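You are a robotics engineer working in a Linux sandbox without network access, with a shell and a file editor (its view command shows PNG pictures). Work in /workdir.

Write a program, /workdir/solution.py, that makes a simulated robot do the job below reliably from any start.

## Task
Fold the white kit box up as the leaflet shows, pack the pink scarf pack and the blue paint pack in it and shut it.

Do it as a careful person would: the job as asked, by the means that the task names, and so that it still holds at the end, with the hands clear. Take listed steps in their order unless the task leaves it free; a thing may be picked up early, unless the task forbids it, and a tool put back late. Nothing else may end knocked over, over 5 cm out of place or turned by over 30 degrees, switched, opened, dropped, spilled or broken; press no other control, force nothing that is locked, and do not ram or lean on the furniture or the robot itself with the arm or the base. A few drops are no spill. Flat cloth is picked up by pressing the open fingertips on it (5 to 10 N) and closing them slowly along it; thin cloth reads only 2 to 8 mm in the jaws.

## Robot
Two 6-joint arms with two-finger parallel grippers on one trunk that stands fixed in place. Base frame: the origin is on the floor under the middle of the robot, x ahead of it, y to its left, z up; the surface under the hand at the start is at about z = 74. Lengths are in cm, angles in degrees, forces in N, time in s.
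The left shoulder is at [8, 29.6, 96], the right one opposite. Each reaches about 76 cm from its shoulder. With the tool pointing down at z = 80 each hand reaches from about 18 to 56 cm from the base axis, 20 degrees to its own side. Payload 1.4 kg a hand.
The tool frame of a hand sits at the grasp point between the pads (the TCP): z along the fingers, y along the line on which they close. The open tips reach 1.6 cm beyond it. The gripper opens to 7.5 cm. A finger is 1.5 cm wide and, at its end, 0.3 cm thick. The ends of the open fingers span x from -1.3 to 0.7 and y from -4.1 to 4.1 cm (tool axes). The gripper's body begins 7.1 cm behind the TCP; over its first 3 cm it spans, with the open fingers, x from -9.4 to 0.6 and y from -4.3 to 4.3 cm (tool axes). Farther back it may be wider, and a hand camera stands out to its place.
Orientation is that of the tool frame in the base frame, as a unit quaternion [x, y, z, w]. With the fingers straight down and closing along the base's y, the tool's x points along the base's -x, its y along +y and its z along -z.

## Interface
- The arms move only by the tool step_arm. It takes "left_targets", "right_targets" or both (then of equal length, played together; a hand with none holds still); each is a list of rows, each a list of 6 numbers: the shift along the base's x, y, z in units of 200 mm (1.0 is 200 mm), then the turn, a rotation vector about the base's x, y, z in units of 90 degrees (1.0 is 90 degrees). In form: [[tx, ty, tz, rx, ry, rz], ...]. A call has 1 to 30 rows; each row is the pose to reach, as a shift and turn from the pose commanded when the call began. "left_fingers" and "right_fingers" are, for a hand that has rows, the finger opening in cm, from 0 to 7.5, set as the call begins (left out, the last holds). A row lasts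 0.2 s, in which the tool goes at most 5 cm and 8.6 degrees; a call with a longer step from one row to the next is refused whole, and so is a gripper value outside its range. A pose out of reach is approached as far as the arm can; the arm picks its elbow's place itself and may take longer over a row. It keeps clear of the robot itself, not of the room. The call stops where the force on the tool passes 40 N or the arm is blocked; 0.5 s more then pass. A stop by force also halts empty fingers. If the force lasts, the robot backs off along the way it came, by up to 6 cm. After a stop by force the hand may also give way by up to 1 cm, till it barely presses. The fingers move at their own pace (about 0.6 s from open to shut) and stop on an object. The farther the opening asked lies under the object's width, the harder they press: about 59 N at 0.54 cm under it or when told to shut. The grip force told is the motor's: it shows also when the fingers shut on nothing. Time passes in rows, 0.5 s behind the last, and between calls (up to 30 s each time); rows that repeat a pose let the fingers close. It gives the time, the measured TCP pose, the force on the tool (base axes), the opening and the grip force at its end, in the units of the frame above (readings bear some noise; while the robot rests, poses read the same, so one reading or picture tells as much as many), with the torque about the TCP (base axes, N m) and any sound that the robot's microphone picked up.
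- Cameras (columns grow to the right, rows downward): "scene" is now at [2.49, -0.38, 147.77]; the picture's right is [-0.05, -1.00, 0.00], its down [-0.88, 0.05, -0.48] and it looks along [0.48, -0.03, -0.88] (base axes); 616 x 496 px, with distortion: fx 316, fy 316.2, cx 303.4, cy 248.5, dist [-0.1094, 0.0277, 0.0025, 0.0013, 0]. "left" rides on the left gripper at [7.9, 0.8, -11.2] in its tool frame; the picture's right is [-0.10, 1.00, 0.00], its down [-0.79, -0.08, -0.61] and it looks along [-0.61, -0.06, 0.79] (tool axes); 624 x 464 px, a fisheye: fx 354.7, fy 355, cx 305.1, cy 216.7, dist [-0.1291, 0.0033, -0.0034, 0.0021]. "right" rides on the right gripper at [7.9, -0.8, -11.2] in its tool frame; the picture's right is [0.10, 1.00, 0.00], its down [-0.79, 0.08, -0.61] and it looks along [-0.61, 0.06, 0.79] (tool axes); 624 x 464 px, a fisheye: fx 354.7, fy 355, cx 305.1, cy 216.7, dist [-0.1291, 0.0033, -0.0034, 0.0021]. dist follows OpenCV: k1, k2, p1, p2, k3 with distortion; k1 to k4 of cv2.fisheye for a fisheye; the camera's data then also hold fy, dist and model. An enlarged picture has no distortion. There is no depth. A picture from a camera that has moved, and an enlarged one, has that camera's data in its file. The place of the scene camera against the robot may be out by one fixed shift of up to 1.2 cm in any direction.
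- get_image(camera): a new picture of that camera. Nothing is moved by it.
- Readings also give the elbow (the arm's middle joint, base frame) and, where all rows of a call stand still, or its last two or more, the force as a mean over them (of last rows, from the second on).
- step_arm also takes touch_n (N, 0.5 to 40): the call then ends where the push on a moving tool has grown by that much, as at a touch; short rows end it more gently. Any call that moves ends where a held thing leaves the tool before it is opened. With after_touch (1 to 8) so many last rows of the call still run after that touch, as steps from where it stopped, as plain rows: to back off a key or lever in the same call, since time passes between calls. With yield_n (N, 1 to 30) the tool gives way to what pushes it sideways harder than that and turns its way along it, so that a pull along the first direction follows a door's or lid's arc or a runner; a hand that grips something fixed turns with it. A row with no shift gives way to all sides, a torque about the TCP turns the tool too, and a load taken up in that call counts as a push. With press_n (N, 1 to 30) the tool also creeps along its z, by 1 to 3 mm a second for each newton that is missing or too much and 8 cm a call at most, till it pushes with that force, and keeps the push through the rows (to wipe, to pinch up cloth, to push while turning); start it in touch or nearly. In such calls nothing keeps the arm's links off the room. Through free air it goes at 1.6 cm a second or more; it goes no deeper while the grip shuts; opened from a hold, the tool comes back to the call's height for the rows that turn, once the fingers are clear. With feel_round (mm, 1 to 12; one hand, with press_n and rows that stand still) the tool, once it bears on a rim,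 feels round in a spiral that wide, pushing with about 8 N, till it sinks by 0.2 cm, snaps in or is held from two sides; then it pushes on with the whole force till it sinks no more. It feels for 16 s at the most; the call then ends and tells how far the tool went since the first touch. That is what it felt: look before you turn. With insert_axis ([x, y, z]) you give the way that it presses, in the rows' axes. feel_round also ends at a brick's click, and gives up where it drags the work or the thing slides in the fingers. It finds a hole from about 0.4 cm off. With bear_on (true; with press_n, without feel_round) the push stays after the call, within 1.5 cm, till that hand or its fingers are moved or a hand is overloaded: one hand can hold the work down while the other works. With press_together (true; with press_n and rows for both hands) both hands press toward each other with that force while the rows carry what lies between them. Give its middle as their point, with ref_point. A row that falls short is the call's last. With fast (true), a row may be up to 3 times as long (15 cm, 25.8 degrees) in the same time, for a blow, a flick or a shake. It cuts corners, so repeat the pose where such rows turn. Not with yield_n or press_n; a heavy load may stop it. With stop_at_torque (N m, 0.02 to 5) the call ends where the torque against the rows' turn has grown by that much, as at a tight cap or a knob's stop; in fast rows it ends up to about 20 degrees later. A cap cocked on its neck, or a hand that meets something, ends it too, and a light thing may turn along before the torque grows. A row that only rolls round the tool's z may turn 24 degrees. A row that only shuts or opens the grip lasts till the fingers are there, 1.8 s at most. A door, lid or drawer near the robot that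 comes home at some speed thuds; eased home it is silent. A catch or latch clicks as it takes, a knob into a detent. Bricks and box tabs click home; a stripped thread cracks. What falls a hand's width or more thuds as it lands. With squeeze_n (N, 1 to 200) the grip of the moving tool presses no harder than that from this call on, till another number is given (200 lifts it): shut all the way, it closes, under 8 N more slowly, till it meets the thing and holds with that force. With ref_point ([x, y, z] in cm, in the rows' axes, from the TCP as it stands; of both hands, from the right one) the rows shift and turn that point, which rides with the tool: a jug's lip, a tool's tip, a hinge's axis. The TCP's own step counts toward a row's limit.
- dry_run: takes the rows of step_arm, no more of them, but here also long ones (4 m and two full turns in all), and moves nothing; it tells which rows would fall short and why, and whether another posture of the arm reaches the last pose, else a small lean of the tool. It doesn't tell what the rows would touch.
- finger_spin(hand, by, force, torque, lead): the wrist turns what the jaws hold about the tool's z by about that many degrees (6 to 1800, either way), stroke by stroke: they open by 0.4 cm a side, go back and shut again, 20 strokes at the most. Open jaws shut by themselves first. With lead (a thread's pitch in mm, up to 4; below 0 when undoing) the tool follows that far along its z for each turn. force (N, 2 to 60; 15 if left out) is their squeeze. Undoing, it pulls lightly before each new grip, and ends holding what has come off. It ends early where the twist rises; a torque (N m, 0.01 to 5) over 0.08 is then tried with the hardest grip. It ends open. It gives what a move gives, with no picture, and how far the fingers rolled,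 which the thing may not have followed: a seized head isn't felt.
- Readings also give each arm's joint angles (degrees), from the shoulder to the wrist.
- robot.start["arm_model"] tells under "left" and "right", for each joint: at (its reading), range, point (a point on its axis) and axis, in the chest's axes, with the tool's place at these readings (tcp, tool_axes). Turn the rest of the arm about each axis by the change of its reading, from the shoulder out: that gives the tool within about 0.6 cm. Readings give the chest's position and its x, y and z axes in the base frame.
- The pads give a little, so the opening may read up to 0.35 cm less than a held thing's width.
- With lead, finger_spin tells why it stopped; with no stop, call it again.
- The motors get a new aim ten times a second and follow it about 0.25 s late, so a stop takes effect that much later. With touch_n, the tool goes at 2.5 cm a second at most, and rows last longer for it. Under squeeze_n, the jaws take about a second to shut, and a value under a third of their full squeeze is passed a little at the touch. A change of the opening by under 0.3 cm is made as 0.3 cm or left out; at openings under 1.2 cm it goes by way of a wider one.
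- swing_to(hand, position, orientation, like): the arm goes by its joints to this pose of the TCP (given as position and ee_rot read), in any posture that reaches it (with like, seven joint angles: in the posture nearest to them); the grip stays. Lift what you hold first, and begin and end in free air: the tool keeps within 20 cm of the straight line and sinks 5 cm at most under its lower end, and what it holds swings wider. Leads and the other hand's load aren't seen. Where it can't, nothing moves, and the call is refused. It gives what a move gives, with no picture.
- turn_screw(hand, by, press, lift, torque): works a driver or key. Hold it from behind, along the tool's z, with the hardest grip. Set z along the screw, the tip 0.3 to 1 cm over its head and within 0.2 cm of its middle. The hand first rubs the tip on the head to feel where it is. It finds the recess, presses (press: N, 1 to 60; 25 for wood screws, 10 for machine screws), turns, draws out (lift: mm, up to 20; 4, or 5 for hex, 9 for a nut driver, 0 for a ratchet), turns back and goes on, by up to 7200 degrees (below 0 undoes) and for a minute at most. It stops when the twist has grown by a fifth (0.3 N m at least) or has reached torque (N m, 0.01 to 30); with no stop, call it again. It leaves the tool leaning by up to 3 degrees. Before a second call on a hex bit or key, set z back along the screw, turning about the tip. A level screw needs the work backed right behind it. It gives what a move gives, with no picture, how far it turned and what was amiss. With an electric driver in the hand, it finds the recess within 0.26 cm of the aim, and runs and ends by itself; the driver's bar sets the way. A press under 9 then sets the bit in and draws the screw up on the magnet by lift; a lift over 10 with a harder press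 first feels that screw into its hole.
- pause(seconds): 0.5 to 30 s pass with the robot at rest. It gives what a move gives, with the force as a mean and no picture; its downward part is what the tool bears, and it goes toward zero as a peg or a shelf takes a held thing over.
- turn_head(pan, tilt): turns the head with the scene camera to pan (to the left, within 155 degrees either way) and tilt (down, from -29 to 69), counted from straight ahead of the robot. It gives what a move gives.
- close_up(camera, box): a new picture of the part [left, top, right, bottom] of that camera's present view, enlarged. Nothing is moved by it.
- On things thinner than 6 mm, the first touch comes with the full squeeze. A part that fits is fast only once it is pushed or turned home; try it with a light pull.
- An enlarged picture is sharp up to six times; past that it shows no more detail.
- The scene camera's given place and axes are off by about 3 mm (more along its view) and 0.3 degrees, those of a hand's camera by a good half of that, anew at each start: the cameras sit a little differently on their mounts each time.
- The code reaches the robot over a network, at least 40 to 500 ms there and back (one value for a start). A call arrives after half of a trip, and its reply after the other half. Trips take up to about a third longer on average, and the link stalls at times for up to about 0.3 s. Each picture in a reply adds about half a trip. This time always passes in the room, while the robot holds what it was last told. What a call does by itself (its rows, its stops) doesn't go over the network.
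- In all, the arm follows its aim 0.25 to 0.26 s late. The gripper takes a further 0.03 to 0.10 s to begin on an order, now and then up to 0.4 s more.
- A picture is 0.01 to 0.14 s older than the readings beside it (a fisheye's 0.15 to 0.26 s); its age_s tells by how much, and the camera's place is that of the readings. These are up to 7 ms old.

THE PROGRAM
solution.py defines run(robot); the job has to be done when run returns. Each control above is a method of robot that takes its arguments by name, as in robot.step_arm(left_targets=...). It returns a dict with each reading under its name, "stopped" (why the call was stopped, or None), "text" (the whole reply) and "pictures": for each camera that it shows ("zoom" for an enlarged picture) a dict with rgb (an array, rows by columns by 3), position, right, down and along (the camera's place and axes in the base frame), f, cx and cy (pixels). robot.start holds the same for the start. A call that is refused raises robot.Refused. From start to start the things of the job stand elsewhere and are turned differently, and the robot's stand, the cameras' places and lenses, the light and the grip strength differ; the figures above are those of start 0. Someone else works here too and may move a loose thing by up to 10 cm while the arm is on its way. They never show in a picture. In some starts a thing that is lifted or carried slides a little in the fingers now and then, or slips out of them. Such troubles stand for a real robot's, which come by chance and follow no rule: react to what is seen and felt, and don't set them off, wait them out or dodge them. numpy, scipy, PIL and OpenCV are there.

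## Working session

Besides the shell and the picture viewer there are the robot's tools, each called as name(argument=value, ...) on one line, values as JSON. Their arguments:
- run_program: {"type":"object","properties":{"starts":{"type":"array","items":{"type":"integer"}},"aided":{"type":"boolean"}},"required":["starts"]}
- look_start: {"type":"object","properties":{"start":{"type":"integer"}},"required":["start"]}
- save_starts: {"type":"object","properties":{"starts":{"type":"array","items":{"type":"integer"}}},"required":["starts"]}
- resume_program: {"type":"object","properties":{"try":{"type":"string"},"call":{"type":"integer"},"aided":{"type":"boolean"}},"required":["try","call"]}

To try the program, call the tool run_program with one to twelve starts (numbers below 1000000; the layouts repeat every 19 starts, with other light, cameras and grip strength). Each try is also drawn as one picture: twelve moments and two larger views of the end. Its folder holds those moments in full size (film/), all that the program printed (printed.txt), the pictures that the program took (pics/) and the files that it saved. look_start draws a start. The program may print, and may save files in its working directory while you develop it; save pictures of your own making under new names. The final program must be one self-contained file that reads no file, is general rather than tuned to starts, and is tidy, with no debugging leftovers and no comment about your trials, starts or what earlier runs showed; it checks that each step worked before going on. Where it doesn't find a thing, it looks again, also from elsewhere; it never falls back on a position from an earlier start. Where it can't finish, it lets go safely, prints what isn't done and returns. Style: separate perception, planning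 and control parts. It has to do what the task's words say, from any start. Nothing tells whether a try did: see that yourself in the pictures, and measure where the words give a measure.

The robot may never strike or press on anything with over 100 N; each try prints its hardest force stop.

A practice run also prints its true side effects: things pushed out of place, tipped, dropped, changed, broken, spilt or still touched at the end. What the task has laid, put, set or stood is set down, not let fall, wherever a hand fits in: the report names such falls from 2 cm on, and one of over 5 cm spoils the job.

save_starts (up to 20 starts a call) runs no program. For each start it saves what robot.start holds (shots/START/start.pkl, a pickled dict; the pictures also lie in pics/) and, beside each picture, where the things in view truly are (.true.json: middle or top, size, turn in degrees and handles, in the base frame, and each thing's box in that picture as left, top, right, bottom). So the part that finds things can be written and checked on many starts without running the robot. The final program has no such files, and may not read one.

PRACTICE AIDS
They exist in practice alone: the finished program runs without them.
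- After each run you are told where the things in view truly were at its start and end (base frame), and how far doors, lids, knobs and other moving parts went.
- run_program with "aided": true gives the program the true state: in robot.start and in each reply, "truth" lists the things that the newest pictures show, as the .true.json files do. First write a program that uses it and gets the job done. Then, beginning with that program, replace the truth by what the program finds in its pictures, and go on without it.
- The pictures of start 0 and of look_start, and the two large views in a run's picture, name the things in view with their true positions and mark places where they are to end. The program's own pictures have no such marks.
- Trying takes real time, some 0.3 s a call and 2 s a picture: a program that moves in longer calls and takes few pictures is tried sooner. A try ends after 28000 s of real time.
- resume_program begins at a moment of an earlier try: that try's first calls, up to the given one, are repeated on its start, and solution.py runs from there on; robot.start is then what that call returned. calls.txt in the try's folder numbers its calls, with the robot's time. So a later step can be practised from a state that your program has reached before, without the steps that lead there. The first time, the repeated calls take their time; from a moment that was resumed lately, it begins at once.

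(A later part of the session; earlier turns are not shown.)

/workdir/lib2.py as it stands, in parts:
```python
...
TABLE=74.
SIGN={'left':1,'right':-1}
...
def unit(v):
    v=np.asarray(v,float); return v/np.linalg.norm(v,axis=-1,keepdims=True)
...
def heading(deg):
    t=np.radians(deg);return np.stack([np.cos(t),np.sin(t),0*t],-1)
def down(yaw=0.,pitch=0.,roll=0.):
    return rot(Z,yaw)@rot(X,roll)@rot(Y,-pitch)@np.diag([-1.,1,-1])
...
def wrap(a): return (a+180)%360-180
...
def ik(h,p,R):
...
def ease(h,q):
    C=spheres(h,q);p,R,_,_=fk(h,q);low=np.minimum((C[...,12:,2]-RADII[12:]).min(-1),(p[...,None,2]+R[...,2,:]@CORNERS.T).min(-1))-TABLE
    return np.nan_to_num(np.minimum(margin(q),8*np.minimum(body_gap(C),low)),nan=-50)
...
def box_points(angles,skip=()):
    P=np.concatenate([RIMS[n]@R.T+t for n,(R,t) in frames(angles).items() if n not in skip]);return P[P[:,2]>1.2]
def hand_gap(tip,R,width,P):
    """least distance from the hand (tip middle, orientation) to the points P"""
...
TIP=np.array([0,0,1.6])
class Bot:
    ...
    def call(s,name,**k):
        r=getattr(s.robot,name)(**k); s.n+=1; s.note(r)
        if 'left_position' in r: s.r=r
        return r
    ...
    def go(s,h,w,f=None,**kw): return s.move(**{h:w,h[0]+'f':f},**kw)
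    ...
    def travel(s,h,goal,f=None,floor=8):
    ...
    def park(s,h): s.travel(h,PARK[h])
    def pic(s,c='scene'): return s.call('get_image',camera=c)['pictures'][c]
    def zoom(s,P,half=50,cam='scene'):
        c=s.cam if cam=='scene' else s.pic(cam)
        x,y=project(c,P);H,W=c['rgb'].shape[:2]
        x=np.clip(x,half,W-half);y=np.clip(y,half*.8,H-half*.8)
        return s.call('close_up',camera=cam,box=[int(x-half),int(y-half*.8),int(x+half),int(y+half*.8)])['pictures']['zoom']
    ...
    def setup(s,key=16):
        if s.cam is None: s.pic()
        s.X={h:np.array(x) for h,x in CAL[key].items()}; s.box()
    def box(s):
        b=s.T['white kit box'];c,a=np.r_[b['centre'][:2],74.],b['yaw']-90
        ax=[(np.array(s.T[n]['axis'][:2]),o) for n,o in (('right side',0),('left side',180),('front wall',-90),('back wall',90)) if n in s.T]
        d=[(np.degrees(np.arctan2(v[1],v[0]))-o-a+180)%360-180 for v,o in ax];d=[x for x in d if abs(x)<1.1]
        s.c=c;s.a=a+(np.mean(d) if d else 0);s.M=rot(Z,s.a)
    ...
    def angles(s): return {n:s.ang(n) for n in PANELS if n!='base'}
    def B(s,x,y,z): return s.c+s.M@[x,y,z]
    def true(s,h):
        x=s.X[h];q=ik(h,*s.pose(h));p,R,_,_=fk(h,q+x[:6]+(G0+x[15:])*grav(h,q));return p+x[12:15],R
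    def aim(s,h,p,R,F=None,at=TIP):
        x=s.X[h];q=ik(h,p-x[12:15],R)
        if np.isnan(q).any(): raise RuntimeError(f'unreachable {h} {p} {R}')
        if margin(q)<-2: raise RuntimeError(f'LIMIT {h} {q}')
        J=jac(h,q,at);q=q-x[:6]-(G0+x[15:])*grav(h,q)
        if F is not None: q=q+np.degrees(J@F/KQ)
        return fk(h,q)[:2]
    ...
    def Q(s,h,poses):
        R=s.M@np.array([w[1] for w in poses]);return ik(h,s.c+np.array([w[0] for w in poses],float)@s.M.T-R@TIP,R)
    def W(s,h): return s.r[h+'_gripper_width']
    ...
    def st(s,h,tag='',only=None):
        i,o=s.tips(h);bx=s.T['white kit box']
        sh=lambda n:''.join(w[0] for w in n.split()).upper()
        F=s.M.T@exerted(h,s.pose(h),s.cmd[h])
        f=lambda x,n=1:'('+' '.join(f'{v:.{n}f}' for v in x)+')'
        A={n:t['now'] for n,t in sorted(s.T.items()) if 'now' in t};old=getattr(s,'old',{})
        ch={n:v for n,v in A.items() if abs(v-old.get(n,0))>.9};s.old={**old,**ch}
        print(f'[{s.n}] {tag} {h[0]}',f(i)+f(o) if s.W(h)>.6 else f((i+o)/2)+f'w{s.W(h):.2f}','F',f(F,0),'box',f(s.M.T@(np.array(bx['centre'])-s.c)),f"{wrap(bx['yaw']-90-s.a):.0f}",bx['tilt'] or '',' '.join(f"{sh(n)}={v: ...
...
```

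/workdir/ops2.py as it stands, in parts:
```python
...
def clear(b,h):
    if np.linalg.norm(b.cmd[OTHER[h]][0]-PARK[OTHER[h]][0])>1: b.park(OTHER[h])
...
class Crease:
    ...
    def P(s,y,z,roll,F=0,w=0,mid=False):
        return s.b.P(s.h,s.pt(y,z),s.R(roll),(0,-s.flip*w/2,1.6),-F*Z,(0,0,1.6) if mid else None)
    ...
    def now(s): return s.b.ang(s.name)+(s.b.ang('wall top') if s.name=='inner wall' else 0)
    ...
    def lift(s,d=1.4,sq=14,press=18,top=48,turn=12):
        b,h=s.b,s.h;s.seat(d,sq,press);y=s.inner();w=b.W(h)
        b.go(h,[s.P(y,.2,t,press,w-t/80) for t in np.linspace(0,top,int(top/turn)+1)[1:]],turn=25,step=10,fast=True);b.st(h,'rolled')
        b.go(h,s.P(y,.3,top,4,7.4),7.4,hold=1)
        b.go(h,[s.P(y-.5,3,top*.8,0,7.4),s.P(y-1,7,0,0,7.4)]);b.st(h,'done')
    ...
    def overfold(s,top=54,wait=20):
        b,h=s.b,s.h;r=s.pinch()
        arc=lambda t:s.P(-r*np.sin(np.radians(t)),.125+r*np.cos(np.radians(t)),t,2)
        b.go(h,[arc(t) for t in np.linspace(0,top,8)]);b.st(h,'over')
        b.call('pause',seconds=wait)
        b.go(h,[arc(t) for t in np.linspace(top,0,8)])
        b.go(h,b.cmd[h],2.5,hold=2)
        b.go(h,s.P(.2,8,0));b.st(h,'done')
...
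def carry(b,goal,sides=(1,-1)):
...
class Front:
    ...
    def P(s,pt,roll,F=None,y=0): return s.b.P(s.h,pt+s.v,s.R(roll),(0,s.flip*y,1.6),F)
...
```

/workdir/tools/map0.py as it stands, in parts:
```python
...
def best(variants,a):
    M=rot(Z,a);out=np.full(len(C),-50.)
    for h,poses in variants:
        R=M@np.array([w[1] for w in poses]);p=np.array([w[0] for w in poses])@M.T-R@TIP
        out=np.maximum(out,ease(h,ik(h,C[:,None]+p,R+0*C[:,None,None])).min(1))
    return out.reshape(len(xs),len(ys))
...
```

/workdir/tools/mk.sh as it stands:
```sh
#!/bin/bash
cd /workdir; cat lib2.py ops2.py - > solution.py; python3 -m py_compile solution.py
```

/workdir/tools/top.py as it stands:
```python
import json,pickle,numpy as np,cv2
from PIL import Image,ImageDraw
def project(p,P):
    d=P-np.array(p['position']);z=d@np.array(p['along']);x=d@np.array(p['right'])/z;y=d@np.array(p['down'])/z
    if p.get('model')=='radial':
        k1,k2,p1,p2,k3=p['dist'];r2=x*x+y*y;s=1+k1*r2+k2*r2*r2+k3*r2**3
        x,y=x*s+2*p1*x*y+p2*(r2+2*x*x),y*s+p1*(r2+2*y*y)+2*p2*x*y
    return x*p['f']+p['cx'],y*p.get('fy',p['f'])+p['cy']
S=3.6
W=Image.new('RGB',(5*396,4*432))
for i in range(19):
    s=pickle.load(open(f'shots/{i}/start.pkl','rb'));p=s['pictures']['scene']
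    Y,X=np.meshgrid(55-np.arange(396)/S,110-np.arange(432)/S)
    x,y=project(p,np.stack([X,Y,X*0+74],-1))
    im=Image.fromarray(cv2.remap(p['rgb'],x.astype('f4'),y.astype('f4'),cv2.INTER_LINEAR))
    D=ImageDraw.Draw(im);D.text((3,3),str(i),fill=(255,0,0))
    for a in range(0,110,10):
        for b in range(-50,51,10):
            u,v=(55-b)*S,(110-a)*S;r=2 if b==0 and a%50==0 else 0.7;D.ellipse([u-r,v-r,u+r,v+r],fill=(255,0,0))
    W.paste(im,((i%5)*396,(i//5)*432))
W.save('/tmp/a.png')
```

View /tmp/a.png

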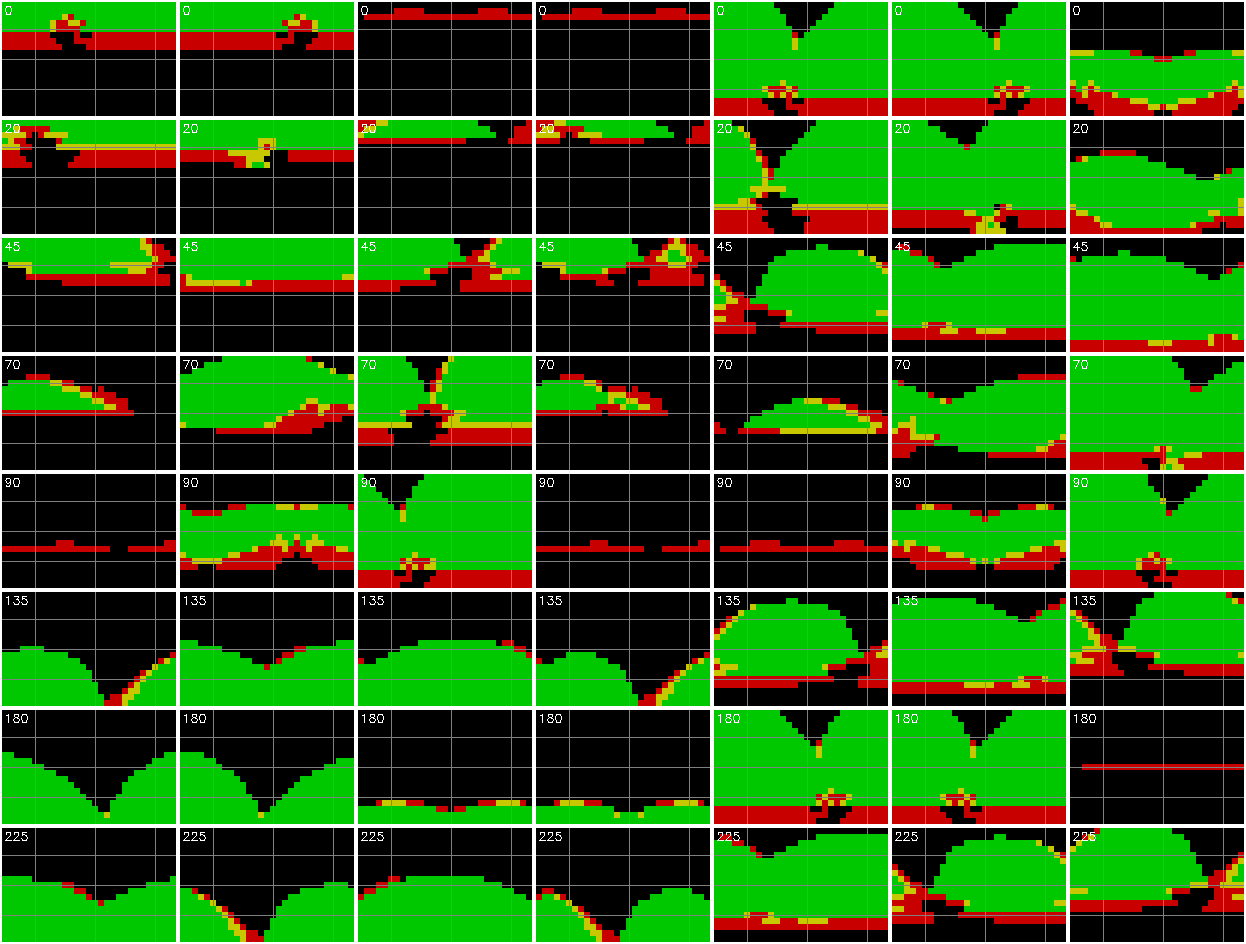

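```bash
cd /workdir && cat > tools/packs0.py <<'E'
import sys; sys.path.insert(0,'/workdir')
exec(open('lib2.py').read()+open('ops2.py').read())
import glob
for i in range(19):
    T={}
    for f in glob.glob(f'shots/{i}/pics/*.true.json'):
        for t in json.load(open(f))['things']: T[t['name']]=t
    b=T['white kit box'];line=f"{i:2d} box {b['centre'][0]:.0f},{b['centre'][1]:.0f} h{wrap(b['yaw']-90):.0f}"
    for n in ('pink scarf pack','blue paint pack'):
        if n not in T: line+=' | ?';continue
        t=T[n];c=np.array(t['centre']);best=(-99,);bt=(-99,)
        for h,fl,pitch,roll,d in itertools.product(SIGN,(0,180),range(-45,50,5),(-15,0,15),(-3.5,0,3.5)):
            R=down(t['yaw']+fl,pitch,roll);p=c+d*heading(t['yaw'])+[0,0,.3]
            v=min(ease(h,ik(h,p,R)),ease(h,ik(h,p+7*Z,R)));sc=min(v,6)*10-abs(pitch)*.2-abs(roll)*.5-abs(d)
            if sc>best[0]: best=sc,round(float(v)),h[0],pitch,roll,d
        dist=min(np.hypot(c[0]-6,c[1]-30),np.hypot(c[0]-6,c[1]+30))
        line+=f" | {c[0]:.0f},{c[1]:.0f} y{t['yaw']:.0f} {t['size']} d={dist:.0f} {best[1:]}"
    print(line)
E
python3 tools/packs0.py; python3 tools/top.py
```

```text
 0 box 37,-6 h29 | 50,22 y-4 [11.5, 4.8, 2.0] d=45 (20, 'l', 0, 0, 0) | 67,12 y146 [11.0, 4.0, 1.8] d=64 (23, 'l', 40, 0, 0)
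 1 box 34,-2 h62 | 58,13 y55 [11.5, 4.8, 2.0] d=55 (12, 'l', -20, 0, 0) | 66,-3 y-13 [11.0, 4.0, 1.8] d=66 (12, 'l', 45, 0, -3.5)
 2 box 31,-15 h50 | 41,10 y8 [11.5, 4.8, 2.0] d=40 (33, 'l', 0, 0, 0) | 58,0 y98 [11.0, 4.0, 1.8] d=60 (11, 'r', -5, 15, 0)
 3 box 37,-16 h27 | 47,8 y-151 [11.5, 4.8, 2.0] d=47 (20, 'l', 0, 0, 0) | 65,6 y-66 [11.0, 4.0, 1.8] d=63 (23, 'l', 40, 0, -3.5)
 4 box 39,-6 h19 | 56,14 y-49 [11.5, 4.8, 2.0] d=53 (25, 'l', 15, 0, 0) | 70,10 y57 [11.0, 4.0, 1.8] d=67 ()
 5 box 29,-6 h63 | 48,17 y-142 [11.5, 4.8, 2.0] d=44 (28, 'l', 0, 0, 0) | 58,6 y-163 [11.0, 4.0, 1.8] d=57 (37, 'l', 30, 0, 0)
 6 box 32,-20 h21 | 50,11 y33 [11.5, 4.8, 2.0] d=48 (17, 'l', 0, 0, 0) | 59,4 y163 [11.0, 4.0, 1.8] d=59 (41, 'l', 30, 0, 0)
 7 box 36,-10 h22 | 52,14 y13 [11.5, 4.8, 2.0] d=48 (7, 'l', 0, 0, 0) | 73,7 y-24 [11.0, 4.0, 1.8] d=71 (8, 'l', 45, 15, -3.5)
 8 box 32,0 h58 | 39,32 y95 [11.5, 4.8, 2.0] d=33 (33, 'l', 0, 0, 0) | 50,24 y-176 [11.0, 4.0, 1.8] d=44 (23, 'l', 0, 0, 0)
 9 box 30,-9 h36 | 54,-4 y-121 [11.5, 4.8, 2.0] d=54 (32, 'r', 20, 0, 0) | 66,5 y-11 [11.0, 4.0, 1.8] d=65 (20, 'l', 40, 0, 0)
10 box 32,-9 h42 | 60,-1 y-75 [11.5, 4.8, 2.0] d=61 (13, 'l', 45, 0, 0) | 67,9 y153 [11.0, 4.0, 1.8] d=65 (16, 'l', 40, 0, 0)
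11 box 35,-14 h40 | 57,13 y72 [11.5, 4.8, 2.0] d=54 (33, 'l', 0, -15, 0) | 63,-2 y-33 [11.0, 4.0, 1.8] d=63 (12, 'l', 45, 0, 0)
12 box 35,-15 h55 | 44,12 y-174 [11.5, 4.8, 2.0] d=43 (27, 'l', 0, 0, 0) | 69,3 y-53 [11.0, 4.0, 1.8] d=69 (18, 'l', 40, 15, -3.5)
13 box 43,-8 h45 | 57,15 y109 [11.5, 4.8, 2.0] d=53 (14, 'l', 15, 0, 0) | 69,18 y127 [11.0, 4.0, 1.8] d=65 (12, 'l', 45, 0, 3.5)
14 box 33,-6 h44 | 65,3 y-89 [11.5, 4.8, 2.0] d=65 (9, 'l', 45, 15, -3.5) | 49,16 y-66 [11.0, 4.0, 1.8] d=45 (23, 'l', 0, 0, 0)
15 box 33,-10 h59 | 52,18 y-120 [11.5, 4.8, 2.0] d=48 (18, 'l', 0, 0, 0) | 62,1 y29 [11.0, 4.0, 1.8] d=64 (23, 'r', 40, 0, 0)
16 box 40,-0 h51 | 65,-2 y87 [11.5, 4.8, 2.0] d=65 () | 66,16 y-165 [11.0, 4.0, 1.8] d=61 (27, 'l', 35, 0, 0)
17 box 41,-11 h44 | 57,20 y-134 [11.5, 4.8, 2.0] d=52 (16, 'l', 10, 0, 0) | 68,13 y-138 [11.0, 4.0, 1.8] d=64 (18, 'l', 40, -15, 0)
18 box 37,-15 h27 | 48,11 y59 [11.5, 4.8, 2.0] d=47 (26, 'l', 0, 0, 0) | 69,6 y4 [11.0, 4.0, 1.8] d=67 (12, 'l', 45, 0, -3.5)
```

View /tmp/a.png

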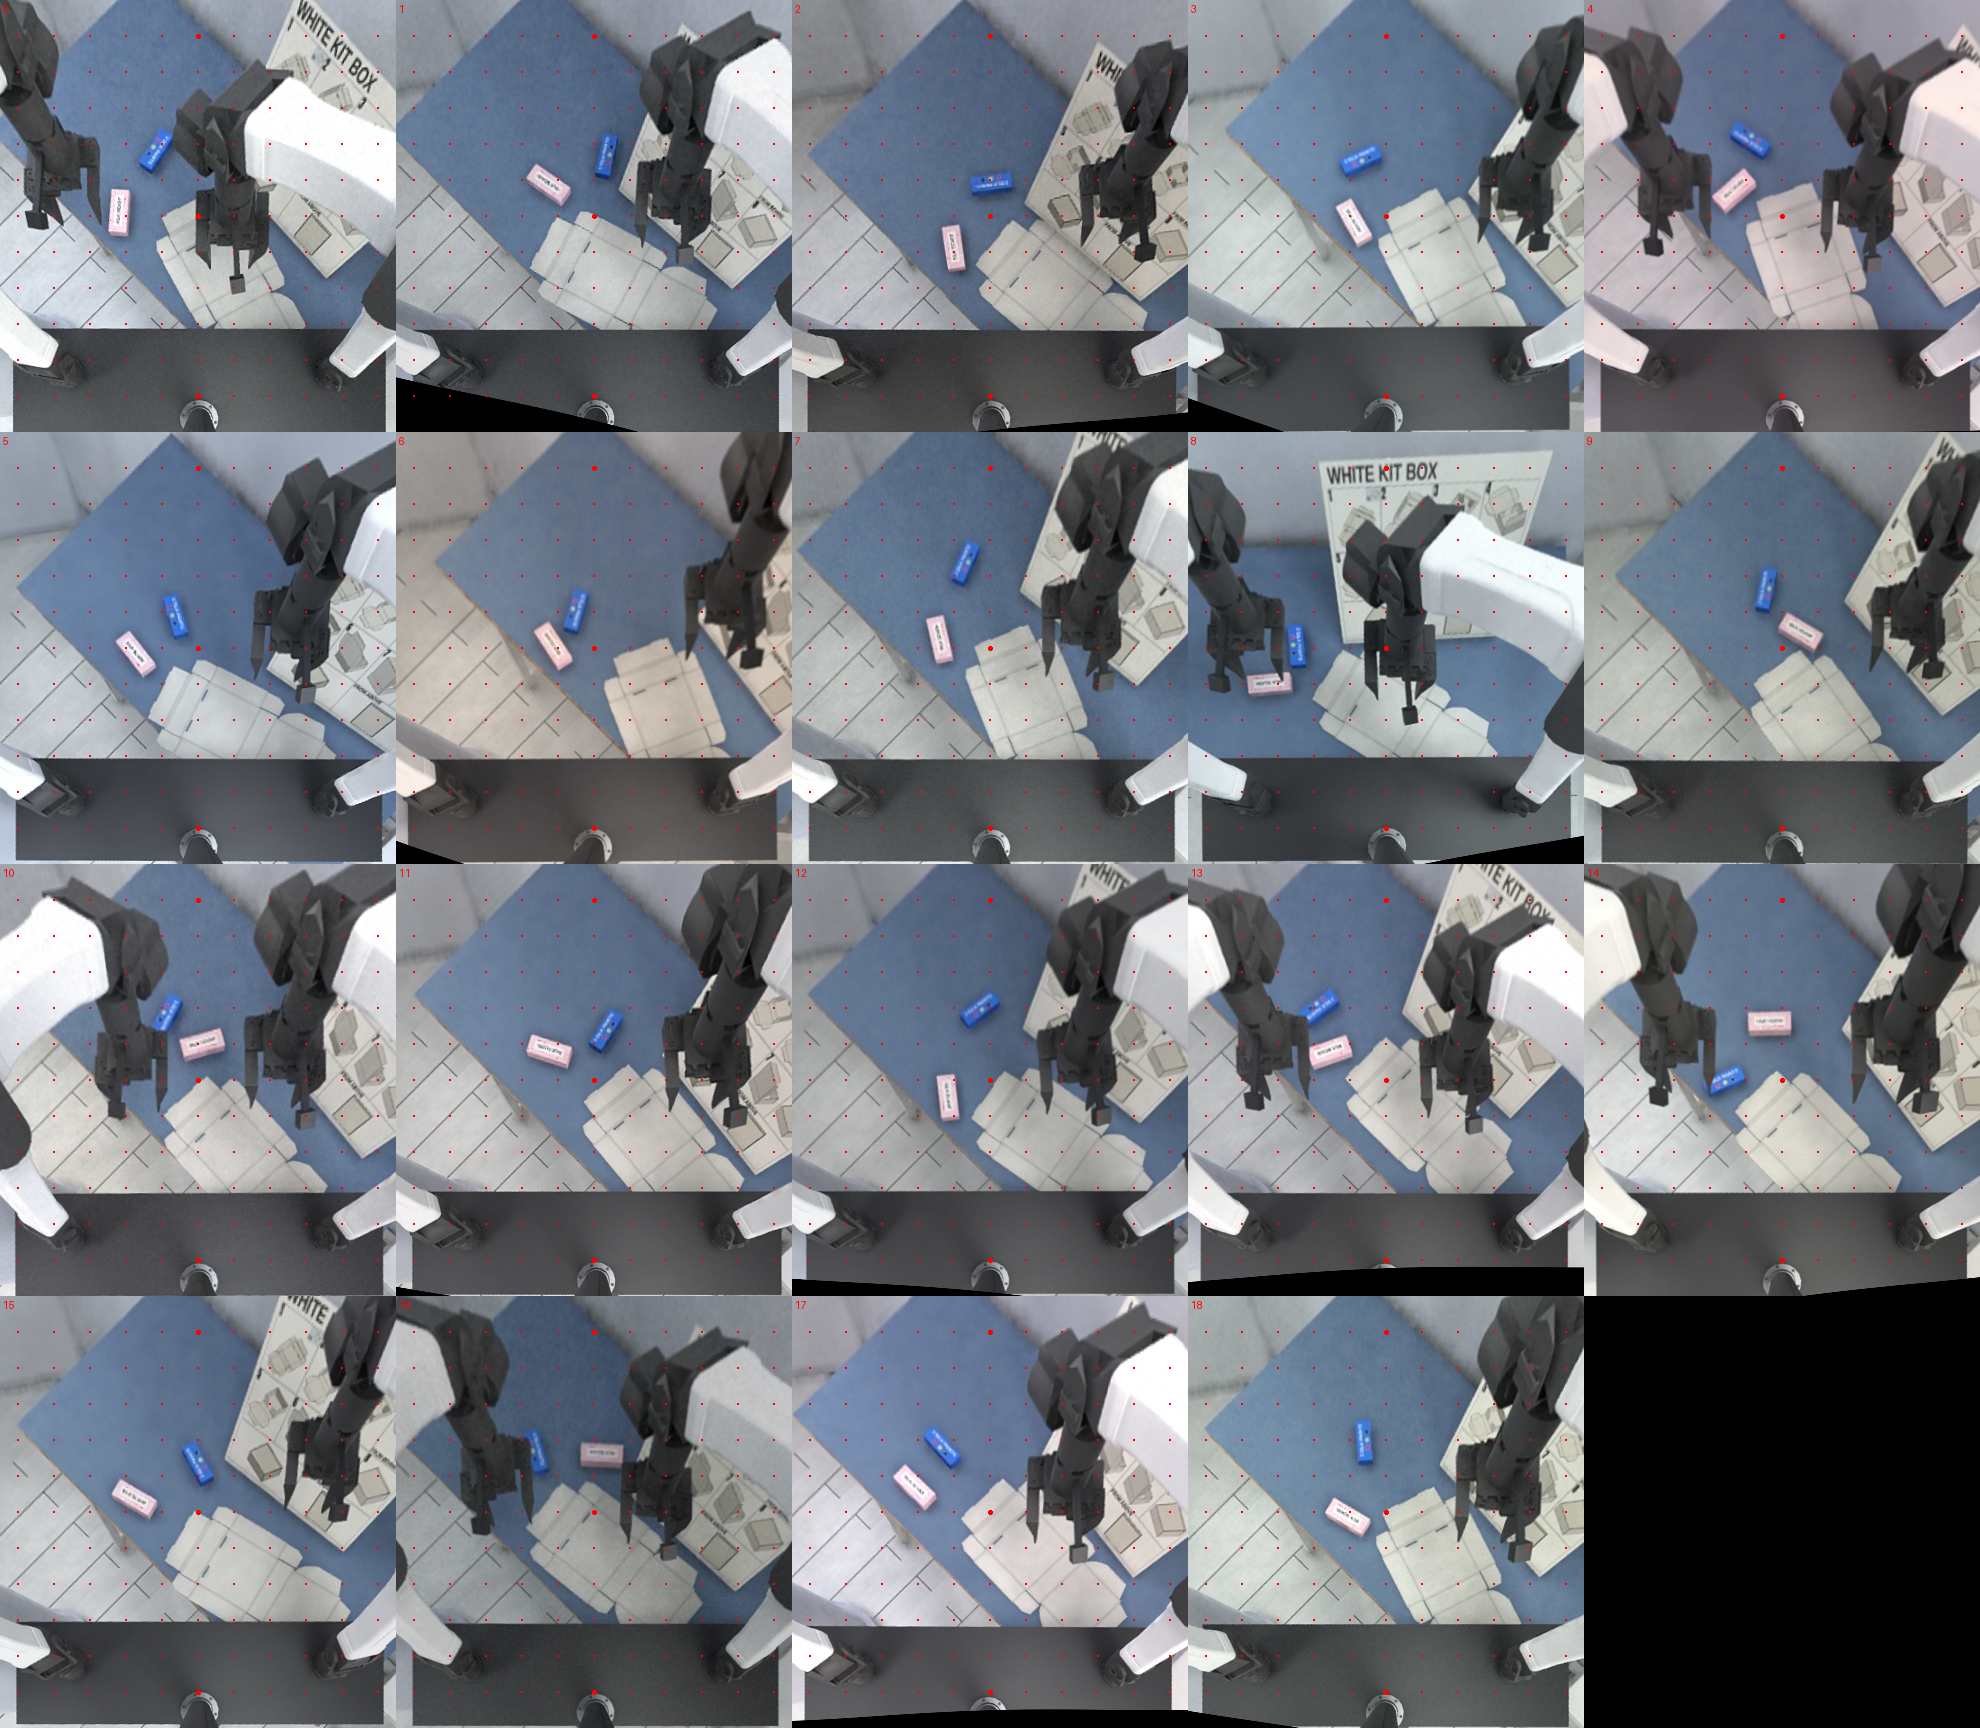

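```bash
cd /workdir && cat >> ops2.py <<'E'
def pk(b,n):
    t=b.T[n];print(n,t['centre'],t['yaw'],t['tilt']);return np.array(t['centre']),t['yaw'],t['size']
def drag(b,n,goal,F=5):
    c,yaw,size=pk(b,n);best=None
    for h,d,p,s in itertools.product(SIGN,(-4,0,4),range(0,65,5),(0,)):
        pt=c+d*heading(yaw)+size[2]/2*Z;g=np.r_[goal,pt[2]];az=lambda x:np.degrees(np.arctan2(x[1]-30*SIGN[h],x[0]-6))
        w=[(pt+5*Z,down(az(pt),p)),(pt,down(az(pt),p)),(g,down(az(pt),p))]
        v=min(12,min(ease(h,ik(h,a-R@TIP,R)) for a,R in w))-.05*p-.3*np.linalg.norm(pt-g)
        if best is None or v>best[0]: best=v,h,pt,g,w[0][1],p,d
    v,h,pt,g,R,p,d=best;print('drag',v,h,p,d)
    A=lambda x,F=None:b.aim(h,x-R@TIP,R,F)
    clear(b,h);b.travel(h,A(pt+5*Z),0,floor=6.5)
    b.go(h,A(pt+.6*Z),step=2);b.go(h,A(pt+.3*Z,-F*Z),step=.7);b.st(h,'press')
    b.go(h,[A(pt+(g-pt)*k+.3*Z,-F*Z+2*unit(g-pt)) for k in np.linspace(0,1,6)],step=1.5);b.st(h,'dragged')
    b.go(h,A(g+5*Z));b.park(h);b.pic();pk(b,n)
def put(b,n,slots,sq=10):
    b.box();c,yaw,size=pk(b,n);best=None;P=box_points(b.angles())
    for h,fl,pitch,d,(su,sv,sa),f2 in itertools.product(SIGN,(0,180),range(-10,50,5),(-3,0,3),slots,(0,180)):
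        R=down(yaw+fl,pitch);tip=c+d*heading(yaw+fl);tip[2]=TABLE+.45+.7*np.sin(np.radians(abs(pitch)))
        L=down(sa+f2,pitch);t2=np.array([su,sv,tip[2]-TABLE+.25])+d*heading(sa+f2)
        v=min(ease(h,ik(h,tip+z*Z-R@TIP,R)) for z in (0,6));v=min(v,ease(h,b.Q(h,[(t2,L),(t2+7*Z,L)])).min())
        if v<3: continue
        v=min(v,15*hand_gap(t2,L,size[1]+1.2,P))
        sc=min(v,10)*3-.1*abs(pitch)-abs(d)
        if best is None or sc>best[0]: best=sc,v,h,pitch,d,tip,R,t2,L,(su,sv,sa)
    sc,v,h,pitch,d,tip,R,t2,L,slot=best;print('put',v,h,pitch,d,slot)
    A=lambda x:b.aim(h,x-R@TIP,R)
    clear(b,h);b.travel(h,A(tip+6*Z),7.4,floor=6)
    b.go(h,A(tip),step=2);b.go(h,A(tip),0,squeeze_n=sq,hold=7);print('grip',b.W(h),b.r[h+'_gripper_force'])
    b.go(h,A(tip+6.5*Z),step=2);pk(b,n)
    b.travel(h,b.P(h,t2+6.5*Z,L),floor=6);b.st(h,'over')
    b.go(h,b.P(h,t2,L),step=1.5);b.st(h,'down');pk(b,n)
    b.go(h,b.cmd[h],size[1]+1.2,hold=2);b.go(h,b.P(h,t2+7*Z,L),step=2);b.park(h);b.pic()
    print(b.M.T@(pk(b,n)[0]-b.c));return slot
E
tools/mk.sh <<'E'
def exp(b):
    b.setup(16);b.st('left')
    s=put(b,'blue paint pack',[(3,0,90),(-3,0,90),(0,3.3,0),(0,-3.3,0)])
    drag(b,'pink scarf pack',(52,12))
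    put(b,'pink scarf pack',[(-s[0],-s[1],s[2])])
    b.zoom(b.B(0,0,2),50)
E
```

```text
(no output)
```

resume_program(try="036_start16", call=234, aided=true)

```text
start 16: the program ran to its end; ended at 619 s after 30 calls; force stops 0; side effects: none; picture: runs/039_start16/film.png
truly, at the start (base frame, cm): white kit box middle [40.0, -0.3, 74.1], turned 141.0 degrees; pink scarf pack middle [65.1, -1.8, 75.0], turned 87.0 degrees; white kit box inside top [39.9, -0.4, 74.3], turned 141.0 degrees; blue paint pack middle [65.9, 16.3, 74.9], turned -165.0 degrees; white kit box back wall middle [33.3, -8.7, 74.1], turned to -0.0 degrees (shut 90.0, open 0.0); white kit box right front ear middle [38.0, 15.1, 74.1], turned to -0.0 degrees (shut 90.0, open 0.0); white kit box lid middle [26.9, -16.6, 74.1], turned to 0.0 degrees (shut 90.0, open 0.0); white kit box right back ear middle [24.6, -1.6, 74.1], turned to 0.0 degrees (shut 90.0, open 0.0); white kit box right side middle [31.2, 6.7, 74.1], turned to 0.0 degrees (shut 90.0, open 0.0); white kit box left back ear middle [42.0, -15.7, 74.1], turned to 0.0 degrees (shut 90.0, open 0.0); white kit box right lid wing middle [18.7, -10.5, 74.1], turned to 0.0 degrees (shut 90.0, open 0.0); white kit box left lid wing middle [34.6, -23.3, 74.1], turned to 0.0 degrees (shut 90.0, open 0.0); white kit box front wall middle [46.7, 8.0, 74.1], turned to -0.0 degrees (shut 90.0, open 0.0); white kit box wall top middle [48.5, 10.3, 74.1], turned to -0.0 degrees (shut 90.0, open 0.0); white kit box inner wall middle [50.3, 12.5, 74.1], turned to -0.0 degrees (shut 90.0, open 0.0); white kit box lid flap middle [20.8, -24.2, 74.1], turned to 0.0 degrees (shut 90.0, open 0.0)
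truly, at the end (base frame, cm): white kit box middle [32.1, -4.7, 74.1], turned 141.0 degrees; pink scarf pack middle [30.1, -7.0, 75.3], turned 141.0 degrees; white kit box inside top [32.0, -4.8, 74.3], turned 141.0 degrees; blue paint pack middle [34.1, -2.5, 75.2], turned 141.0 degrees; white kit box left lid wing middle [26.6, -27.6, 74.2], turned to 0.5 degrees (shut 90.0, open 0.0); kit box leaflet middle [49.0, -30.0, 87.3], turned -132.0 degrees; white kit box lid flap middle [12.7, -28.5, 74.2], turned to 0.1 degrees (shut 90.0, open 0.0); white kit box lid middle [18.9, -20.9, 74.2], turned to -0.0 degrees (shut 90.0, open 0.0); white kit box left back ear middle [31.1, -15.4, 76.7], turned to 66.6 degrees (shut 90.0, open 0.0); white kit box back wall middle [25.3, -13.0, 74.2], turned to 0.0 degrees (shut 90.0, open 0.0); white kit box left side middle [38.8, -10.2, 76.7], turned to 89.3 degrees (shut 90.0, open 0.0); white kit box right lid wing middle [10.8, -14.7, 74.2], turned to 0.3 degrees (shut 90.0, open 0.0); white kit box right back ear middle [22.3, -7.4, 76.7], turned to 81.4 degrees (shut 90.0, open 0.0); white kit box right front ear middle [32.6, 5.0, 76.7], turned to 89.6 degrees (shut 90.0, open 0.0); desk fan plug middle [25.3, -79.0, 88.0], turned -135.0 degrees; white kit box wall top middle [37.1, 1.4, 79.2], turned to 90.8 degrees (shut 90.0, open 0.0)
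truly, parts that move: white kit box back wall turns from 90 (shut) to 0 (open) degrees: -0 at the start, -0 to -0 on the way, 0 at the end; white kit box right front ear turns from 90 (shut) to 0 (open) degrees: -0 at the start, -0 to 89.6 on the way, 89.6 at the end; white kit box lid turns from 90 (shut) to 0 (open) degrees: 0 at the start, 0 to 0 on the way, -0 at the end; white kit box right back ear turns from 90 (shut) to 0 (open) degrees: 0 at the start, 0 to 81.4 on the way, 81.4 at the end; white kit box right side turns from 90 (shut) to 0 (open) degrees: 0 at the start, 0 to 89.3 on the way, 89.3 at the end; white kit box left back ear turns from 90 (shut) to 0 (open) degrees: 0 at the start, 0 to 66.6 on the way, 66.6 at the end; white kit box right lid wing turns from 90 (shut) to 0 (open) degrees: 0 at the start, 0 to 0.3 on the way, 0.3 at the end; white kit box left lid wing turns from 90 (shut) to 0 (open) degrees: 0 at the start, 0 to 0.5 on the way, 0.5 at the end
[1]  l (30.8 29.6 22.2)w0.00 F (0 0 0) box (0.0 0.0 0.2) -0  LBE=67 LS=89 RBE=81 RFE=90 RS=89 WT=91
blue paint pack [65.9, 16.3, 74.9] -165.0 0
put 20.428744544772364 left 35 0 (3, 0, 90)
grip 3.85 12.5
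blue paint pack [65.4, 16.5, 80.4] -165.0 1
[7] over l (1.1 0.3 7.3)(4.9 0.3 7.3) F (0 0 1) box (0.0 0.0 0.2) -0  FW=89 IW=88
[8] down l (0.8 -0.1 2.0)(4.6 -0.2 1.9) F (0 -3 -6) box (0.0 0.0 0.1) -0  
blue paint pack [34.1, -2.5, 75.2] 141.0 0
blue paint pack [34.1, -2.5, 75.2] 141.0 0
[ 2.97 -0.17  1.2 ]
pink scarf pack [65.1, -1.8, 75.0] 87.0 0
drag 5.0405897848673575 left 40 4
[15] press l (25.7 -20.7 1.6)w0.00 F (0 -0 -5) box (0.0 0.0 0.1) -0  
[16] dragged l (25.3 -4.6 2.0)w0.00 F (0 1 -5) box (0.0 0.0 0.1) -0  
pink scarf pack [51.5, 8.3, 75.0] 90.0 0
pink scarf pack [51.5, 8.3, 75.0] 90.0 0
put 14.693013106631497 left 5 0 (-3, 0, 90)
grip 4.68 11.4
pink scarf pack [51.1, 8.4, 81.2] 90.0 0
[24] over l (-5.4 0.2 6.9)(-0.7 0.2 6.9) F (0 0 1) box (0.0 0.0 0.1) -0  
[25] down l (-5.7 0.0 1.2)(-1.0 -0.0 1.1) F (0 0 -2) box (0.0 0.0 0.1) -0  
pink scarf pack [30.1, -7.0, 75.3] 141.0 0
pink scarf pack [30.1, -7.0, 75.3] 141.0 0
[-3.05  0.11  1.3 ]
```

```bash
cd /workdir && tail -2 runs/039_start16/calls.txt && tools/mk.sh <<'E'
def exp(b):
    b.setup(16);b.st('left')
    carry(b,(49,15,55));b.park('left');b.park('right');b.pic();b.box()
    for n in ('right lid wing','left lid wing','lid flap'):
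        c=Crease(b,n)
        for k in range(4):
            if c.now()>25: break
            c.lift()
        c.overfold(top=60,wait=10)
        b.park(c.h)
    b.zoom(b.B(-12,0,2),70)
E
```

```text
263 618.9 s get_image
264 619.0 s close_up
```

resume_program(try="039_start16", call=264, aided=true)

```text
start 16: the program ran to its end; ended at 799 s after 77 calls; force stops 0; side effects: none; picture: runs/040_start16/film.png
truly, at the start (base frame, cm): white kit box middle [40.0, -0.3, 74.1], turned 141.0 degrees; pink scarf pack middle [65.1, -1.8, 75.0], turned 87.0 degrees; white kit box inside top [39.9, -0.4, 74.3], turned 141.0 degrees; blue paint pack middle [65.9, 16.3, 74.9], turned -165.0 degrees; white kit box back wall middle [33.3, -8.7, 74.1], turned to -0.0 degrees (shut 90.0, open 0.0); white kit box right front ear middle [38.0, 15.1, 74.1], turned to -0.0 degrees (shut 90.0, open 0.0); white kit box lid middle [26.9, -16.6, 74.1], turned to 0.0 degrees (shut 90.0, open 0.0); white kit box right back ear middle [24.6, -1.6, 74.1], turned to 0.0 degrees (shut 90.0, open 0.0); white kit box right side middle [31.2, 6.7, 74.1], turned to 0.0 degrees (shut 90.0, open 0.0); white kit box left back ear middle [42.0, -15.7, 74.1], turned to 0.0 degrees (shut 90.0, open 0.0); white kit box right lid wing middle [18.7, -10.5, 74.1], turned to 0.0 degrees (shut 90.0, open 0.0); white kit box left lid wing middle [34.6, -23.3, 74.1], turned to 0.0 degrees (shut 90.0, open 0.0); white kit box front wall middle [46.7, 8.0, 74.1], turned to -0.0 degrees (shut 90.0, open 0.0); white kit box wall top middle [48.5, 10.3, 74.1], turned to -0.0 degrees (shut 90.0, open 0.0); white kit box inner wall middle [50.3, 12.5, 74.1], turned to -0.0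 degrees (shut 90.0, open 0.0); white kit box lid flap middle [20.8, -24.2, 74.1], turned to 0.0 degrees (shut 90.0, open 0.0)
truly, at the end (base frame, cm): white kit box middle [48.4, 16.1, 74.1], turned 147.0 degrees; pink scarf pack middle [46.7, 13.5, 75.3], turned 148.0 degrees; white kit box inside top [48.3, 15.9, 74.3], turned 147.0 degrees; blue paint pack middle [50.0, 18.4, 75.2], turned 148.0 degrees; kit box leaflet middle [49.0, -30.0, 87.3], turned -132.0 degrees; white kit box right side middle [41.1, 20.8, 76.7], turned to 89.2 degrees (shut 90.0, open 0.0); white kit box right front ear middle [47.8, 25.8, 76.7], turned to 89.6 degrees (shut 90.0, open 0.0); white kit box wall top middle [52.7, 22.7, 79.2], turned to 90.6 degrees (shut 90.0, open 0.0); white kit box right back ear middle [39.0, 12.4, 76.7], turned to 81.3 degrees (shut 90.0, open 0.0); white kit box inner wall middle [52.5, 22.4, 76.7], turned to 88.6 degrees (shut 90.0, open 0.0); white kit box front wall middle [52.8, 23.0, 76.7], turned to 89.4 degrees (shut 90.0, open 0.0); white kit box lid flap middle [32.6, -8.3, 76.2], turned to 77.3 degrees (shut 90.0, open 0.0); white kit box left front ear middle [57.5, 19.5, 76.7], turned to 89.6 degrees (shut 90.0, open 0.0); white kit box right lid wing middle [29.9, 2.7, 76.1], turned to 88.3 degrees (shut 90.0, open 0.0); desk fan plug middle [25.3, -79.0, 88.0], turned -135.0 degrees; white kit box back wall middle [42.6, 7.1, 74.2], turned to 0.0 degrees (shut 90.0, open 0.0)
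truly, parts that move: white kit box back wall turns from 90 (shut) to 0 (open) degrees: -0 at the start, -0.3 to 0.9 on the way, 0 at the end; white kit box right front ear turns from 90 (shut) to 0 (open) degrees: -0 at the start, -0 to 89.6 on the way, 89.6 at the end; white kit box lid turns from 90 (shut) to 0 (open) degrees: 0 at the start, -2.1 to 14.4 on the way, -0 at the end; white kit box right back ear turns from 90 (shut) to 0 (open) degrees: 0 at the start, 0 to 81.4 on the way, 81.3 at the end; white kit box right side turns from 90 (shut) to 0 (open) degrees: 0 at the start, 0 to 89.3 on the way, 89.2 at the end; white kit box left back ear turns from 90 (shut) to 0 (open) degrees: 0 at the start, 0 to 67.1 on the way, 67.1 at the end; white kit box right lid wing turns from 90 (shut) to 0 (open) degrees: 0 at the start, 0 to 148.6 on the way, 88.3 at the end; white kit box left lid wing turns from 90 (shut) to 0 (open) degrees: 0 at the start, 0 to 135.2 on the way, 80 at the end
6 0.0)(-22.5 9.5 3.1) F (1 2 -16) box (0.0 0.0 0.2) 0  RLW=11
[16] done r (-22.2 5.7 6.7)(-22.2 13.1 6.7) F (0 -0 1) box (0.0 0.0 0.2) 0  
[19] seat r (-22.4 6.6 0.2)(-22.4 12.6 0.0) F (0 1 -18) box (0.0 0.1 0.2) -1  
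[20] rolled r (-22.5 6.7 0.0)(-22.5 9.8 3.4) F (1 1 -15) box (0.1 -0.0 0.2) 0  RLW=64
[22] done r (-22.2 5.6 6.9)(-22.2 12.9 6.9) F (1 -0 0) box (0.2 -0.1 0.2) 1  RLW=32
[25] seat r (-22.3 8.2 0.4)(-22.3 11.5 0.4) F (1 0 -9) box (0.1 -0.1 0.2) 0  RLW=36
[26] pinch r (-22.2 8.1 1.9)w0.21 F (0 0 -1) box (0.1 -0.1 0.1) 0  RLW=89
[27] over r (-22.4 6.3 0.9)w0.21 F (1 0 -1) box (0.3 -0.3 0.1) 0  RLW=148
[31] done r (-22.3 6.8 7.8)(-22.3 9.4 7.8) F (1 0 1) box (0.2 -0.6 0.1) 0  RLW=89
left lid wing (23.5, 'right', -1, 5, array([-22. ,  -8.2,   0. ]))
[35] seat r (-22.4 -12.3 -0.3)(-22.4 -6.6 -0.1) F (0 -1 -17) box (0.0 0.0 0.2) 0  
[36] rolled r (-22.2 -8.5 2.1)(-22.3 -6.5 0.1) F (1 -2 -15) box (0.0 0.0 0.2) 0  LLW=18
[38] done r (-22.1 -13.0 7.2)(-22.0 -5.7 7.2) F (0 0 -1) box (0.0 0.0 0.2) 0  
[41] seat r (-22.5 -12.3 -0.3)(-22.5 -6.3 -0.1) F (0 -0 -17) box (0.1 -0.1 0.2) 0  
[42] rolled r (-22.3 -9.4 3.5)(-22.4 -6.3 0.2) F (1 -1 -16) box (0.1 -0.1 0.2) 0  LLW=81
[44] done r (-22.2 -12.8 7.1)(-22.2 -5.5 7.1) F (0 0 -0) box (0.0 0.0 0.1) 0  LLW=38
[47] seat r (-22.2 -10.4 -0.0)(-22.2 -8.2 0.1) F (1 -1 -8) box (0.1 0.1 0.2) 0  LLW=57
[48] pinch r (-22.5 -8.1 0.9)w0.26 F (1 -1 1) box (-0.2 -0.2 0.4) -1 2 LLW=86
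[49] over r (-21.3 -6.6 2.6)w0.39 F (3 -4 -1) box (0.3 2.4 1.3) 3 8 LLW=134
[53] done r (-22.2 -9.7 7.7)(-22.2 -7.2 7.7) F (0 0 1) box (-0.4 0.7 0.1) 1  LLW=80 LF=1
lid flap (22.0, 'left', -1, 10, array([-28.56,   0.  ,   0.  ]))
[57] seat l (-33.0 0.7 -0.1)(-27.1 0.7 0.1) F (0 0 -18) box (-0.1 -0.1 0.2) 1  
[58] rolled l (-29.8 0.6 3.0)(-26.9 0.7 -0.0) F (-2 -0 -15) box (-0.1 -0.1 0.1) 1  LF=22
[60] done l (-33.6 0.1 7.2)(-26.1 0.1 7.1) F (0 0 -1) box (-0.1 -0.1 0.1) -0  
[63] seat l (-32.7 0.7 -0.1)(-27.3 0.6 0.1) F (0 -0 -18) box (-0.1 0.0 0.2) -0  
[64] rolled l (-30.2 0.6 3.1)(-27.4 0.6 0.1) F (-1 -0 -16) box (-0.1 0.0 0.1) -0  LF=80
[66] done l (-33.8 0.1 7.2)(-26.4 0.1 7.2) F (0 0 -1) box (0.1 -0.0 0.1) -0  LF=38
[69] seat l (-30.7 0.5 0.2)(-28.6 0.4 0.3) F (-1 -0 -9) box (-0.1 0.1 0.2) -0  LF=60
[70] pinch l (-28.7 0.4 1.1)w0.21 F (-0 1 0) box (-0.1 0.1 0.2) -0  L=2 LF=86
[71] over l (-27.3 -0.7 3.8)w0.34 F (-3 -2 -2) box (0.7 0.2 0.1) 3  L=14 LF=130
[75] done l (-30.0 0.2 7.7)(-27.5 0.2 7.7) F (0 0 1) box (0.7 0.9 0.1) 1  L=-0 LF=77
```

```bash
cd /workdir && tail -2 runs/040_start16/calls.txt && cat >> ops2.py <<'E'
def stride(L,A,s,th):
    """roll and opening with the inner tip A inside the crease and the outer pad on the flap"""
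    t=np.radians(th);n=.125*np.array([np.sin(t),-np.cos(t)])+[A,-.125];d=np.array([np.cos(t),np.sin(t)])
    e=L*d+n;w=np.sqrt(max(e@e-s*s,.01));roll=np.degrees(np.arctan2(e[1],e[0])-np.arctan2(s,w))
    if th>90+roll: e=(L-s)*d+n;w=np.linalg.norm(e);roll=np.degrees(np.arctan2(e[1],e[0]))
    return roll,w
def astride(c,top,A,s=1.8,F=10,wait=10,step=12,verbose=True):
    b,h=c.b,c.h;b.box();th=c.now();roll,w=stride(c.L,A,s,th);W=min(7.4,w+.8);print('astride',th,roll,w)
    clear(b,h);b.travel(h,c.P(-A,7,roll*.5,0,W),W,floor=6.5)
    b.go(h,[c.P(-A,1,roll,0,W),c.P(-A,.25,roll,F,W)],step=2);b.st(h,'down')
    for t in np.linspace(th,top,int((top-th)/step)+2)[1:]:
        roll,w=stride(c.L,A,s,t);b.go(h,c.P(-A,.25,roll,F,w),w-.1,squeeze_n=25)
        if verbose: b.st(h,f'{t:.0f}')
    b.call('pause',seconds=wait);b.st(h,'held')
    for t in np.linspace(top,.67*top-11,4)[1:]:
        roll,w=stride(c.L,A,s,t);b.go(h,c.P(-A,.25,roll,F/2,w),min(7.4,w+.3))
    b.go(h,c.P(-A,.5,roll,0,w+1),min(7.4,w+1));b.go(h,c.P(-A,7,roll*.5,0,w+1));b.st(h,'done')
E
tools/mk.sh <<'E'
def exp(b):
    b.setup(16);b.st('left')
    c=Crease(b,'lid flap');astride(c,170,4.6);b.park(c.h)
    c=Crease(b,'left lid wing');astride(c,152,3.8);b.park(c.h)
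    b.zoom(b.B(-20,0,2),60)
E
```

```text
340 799.0 s step_arm
341 799.0 s close_up
```

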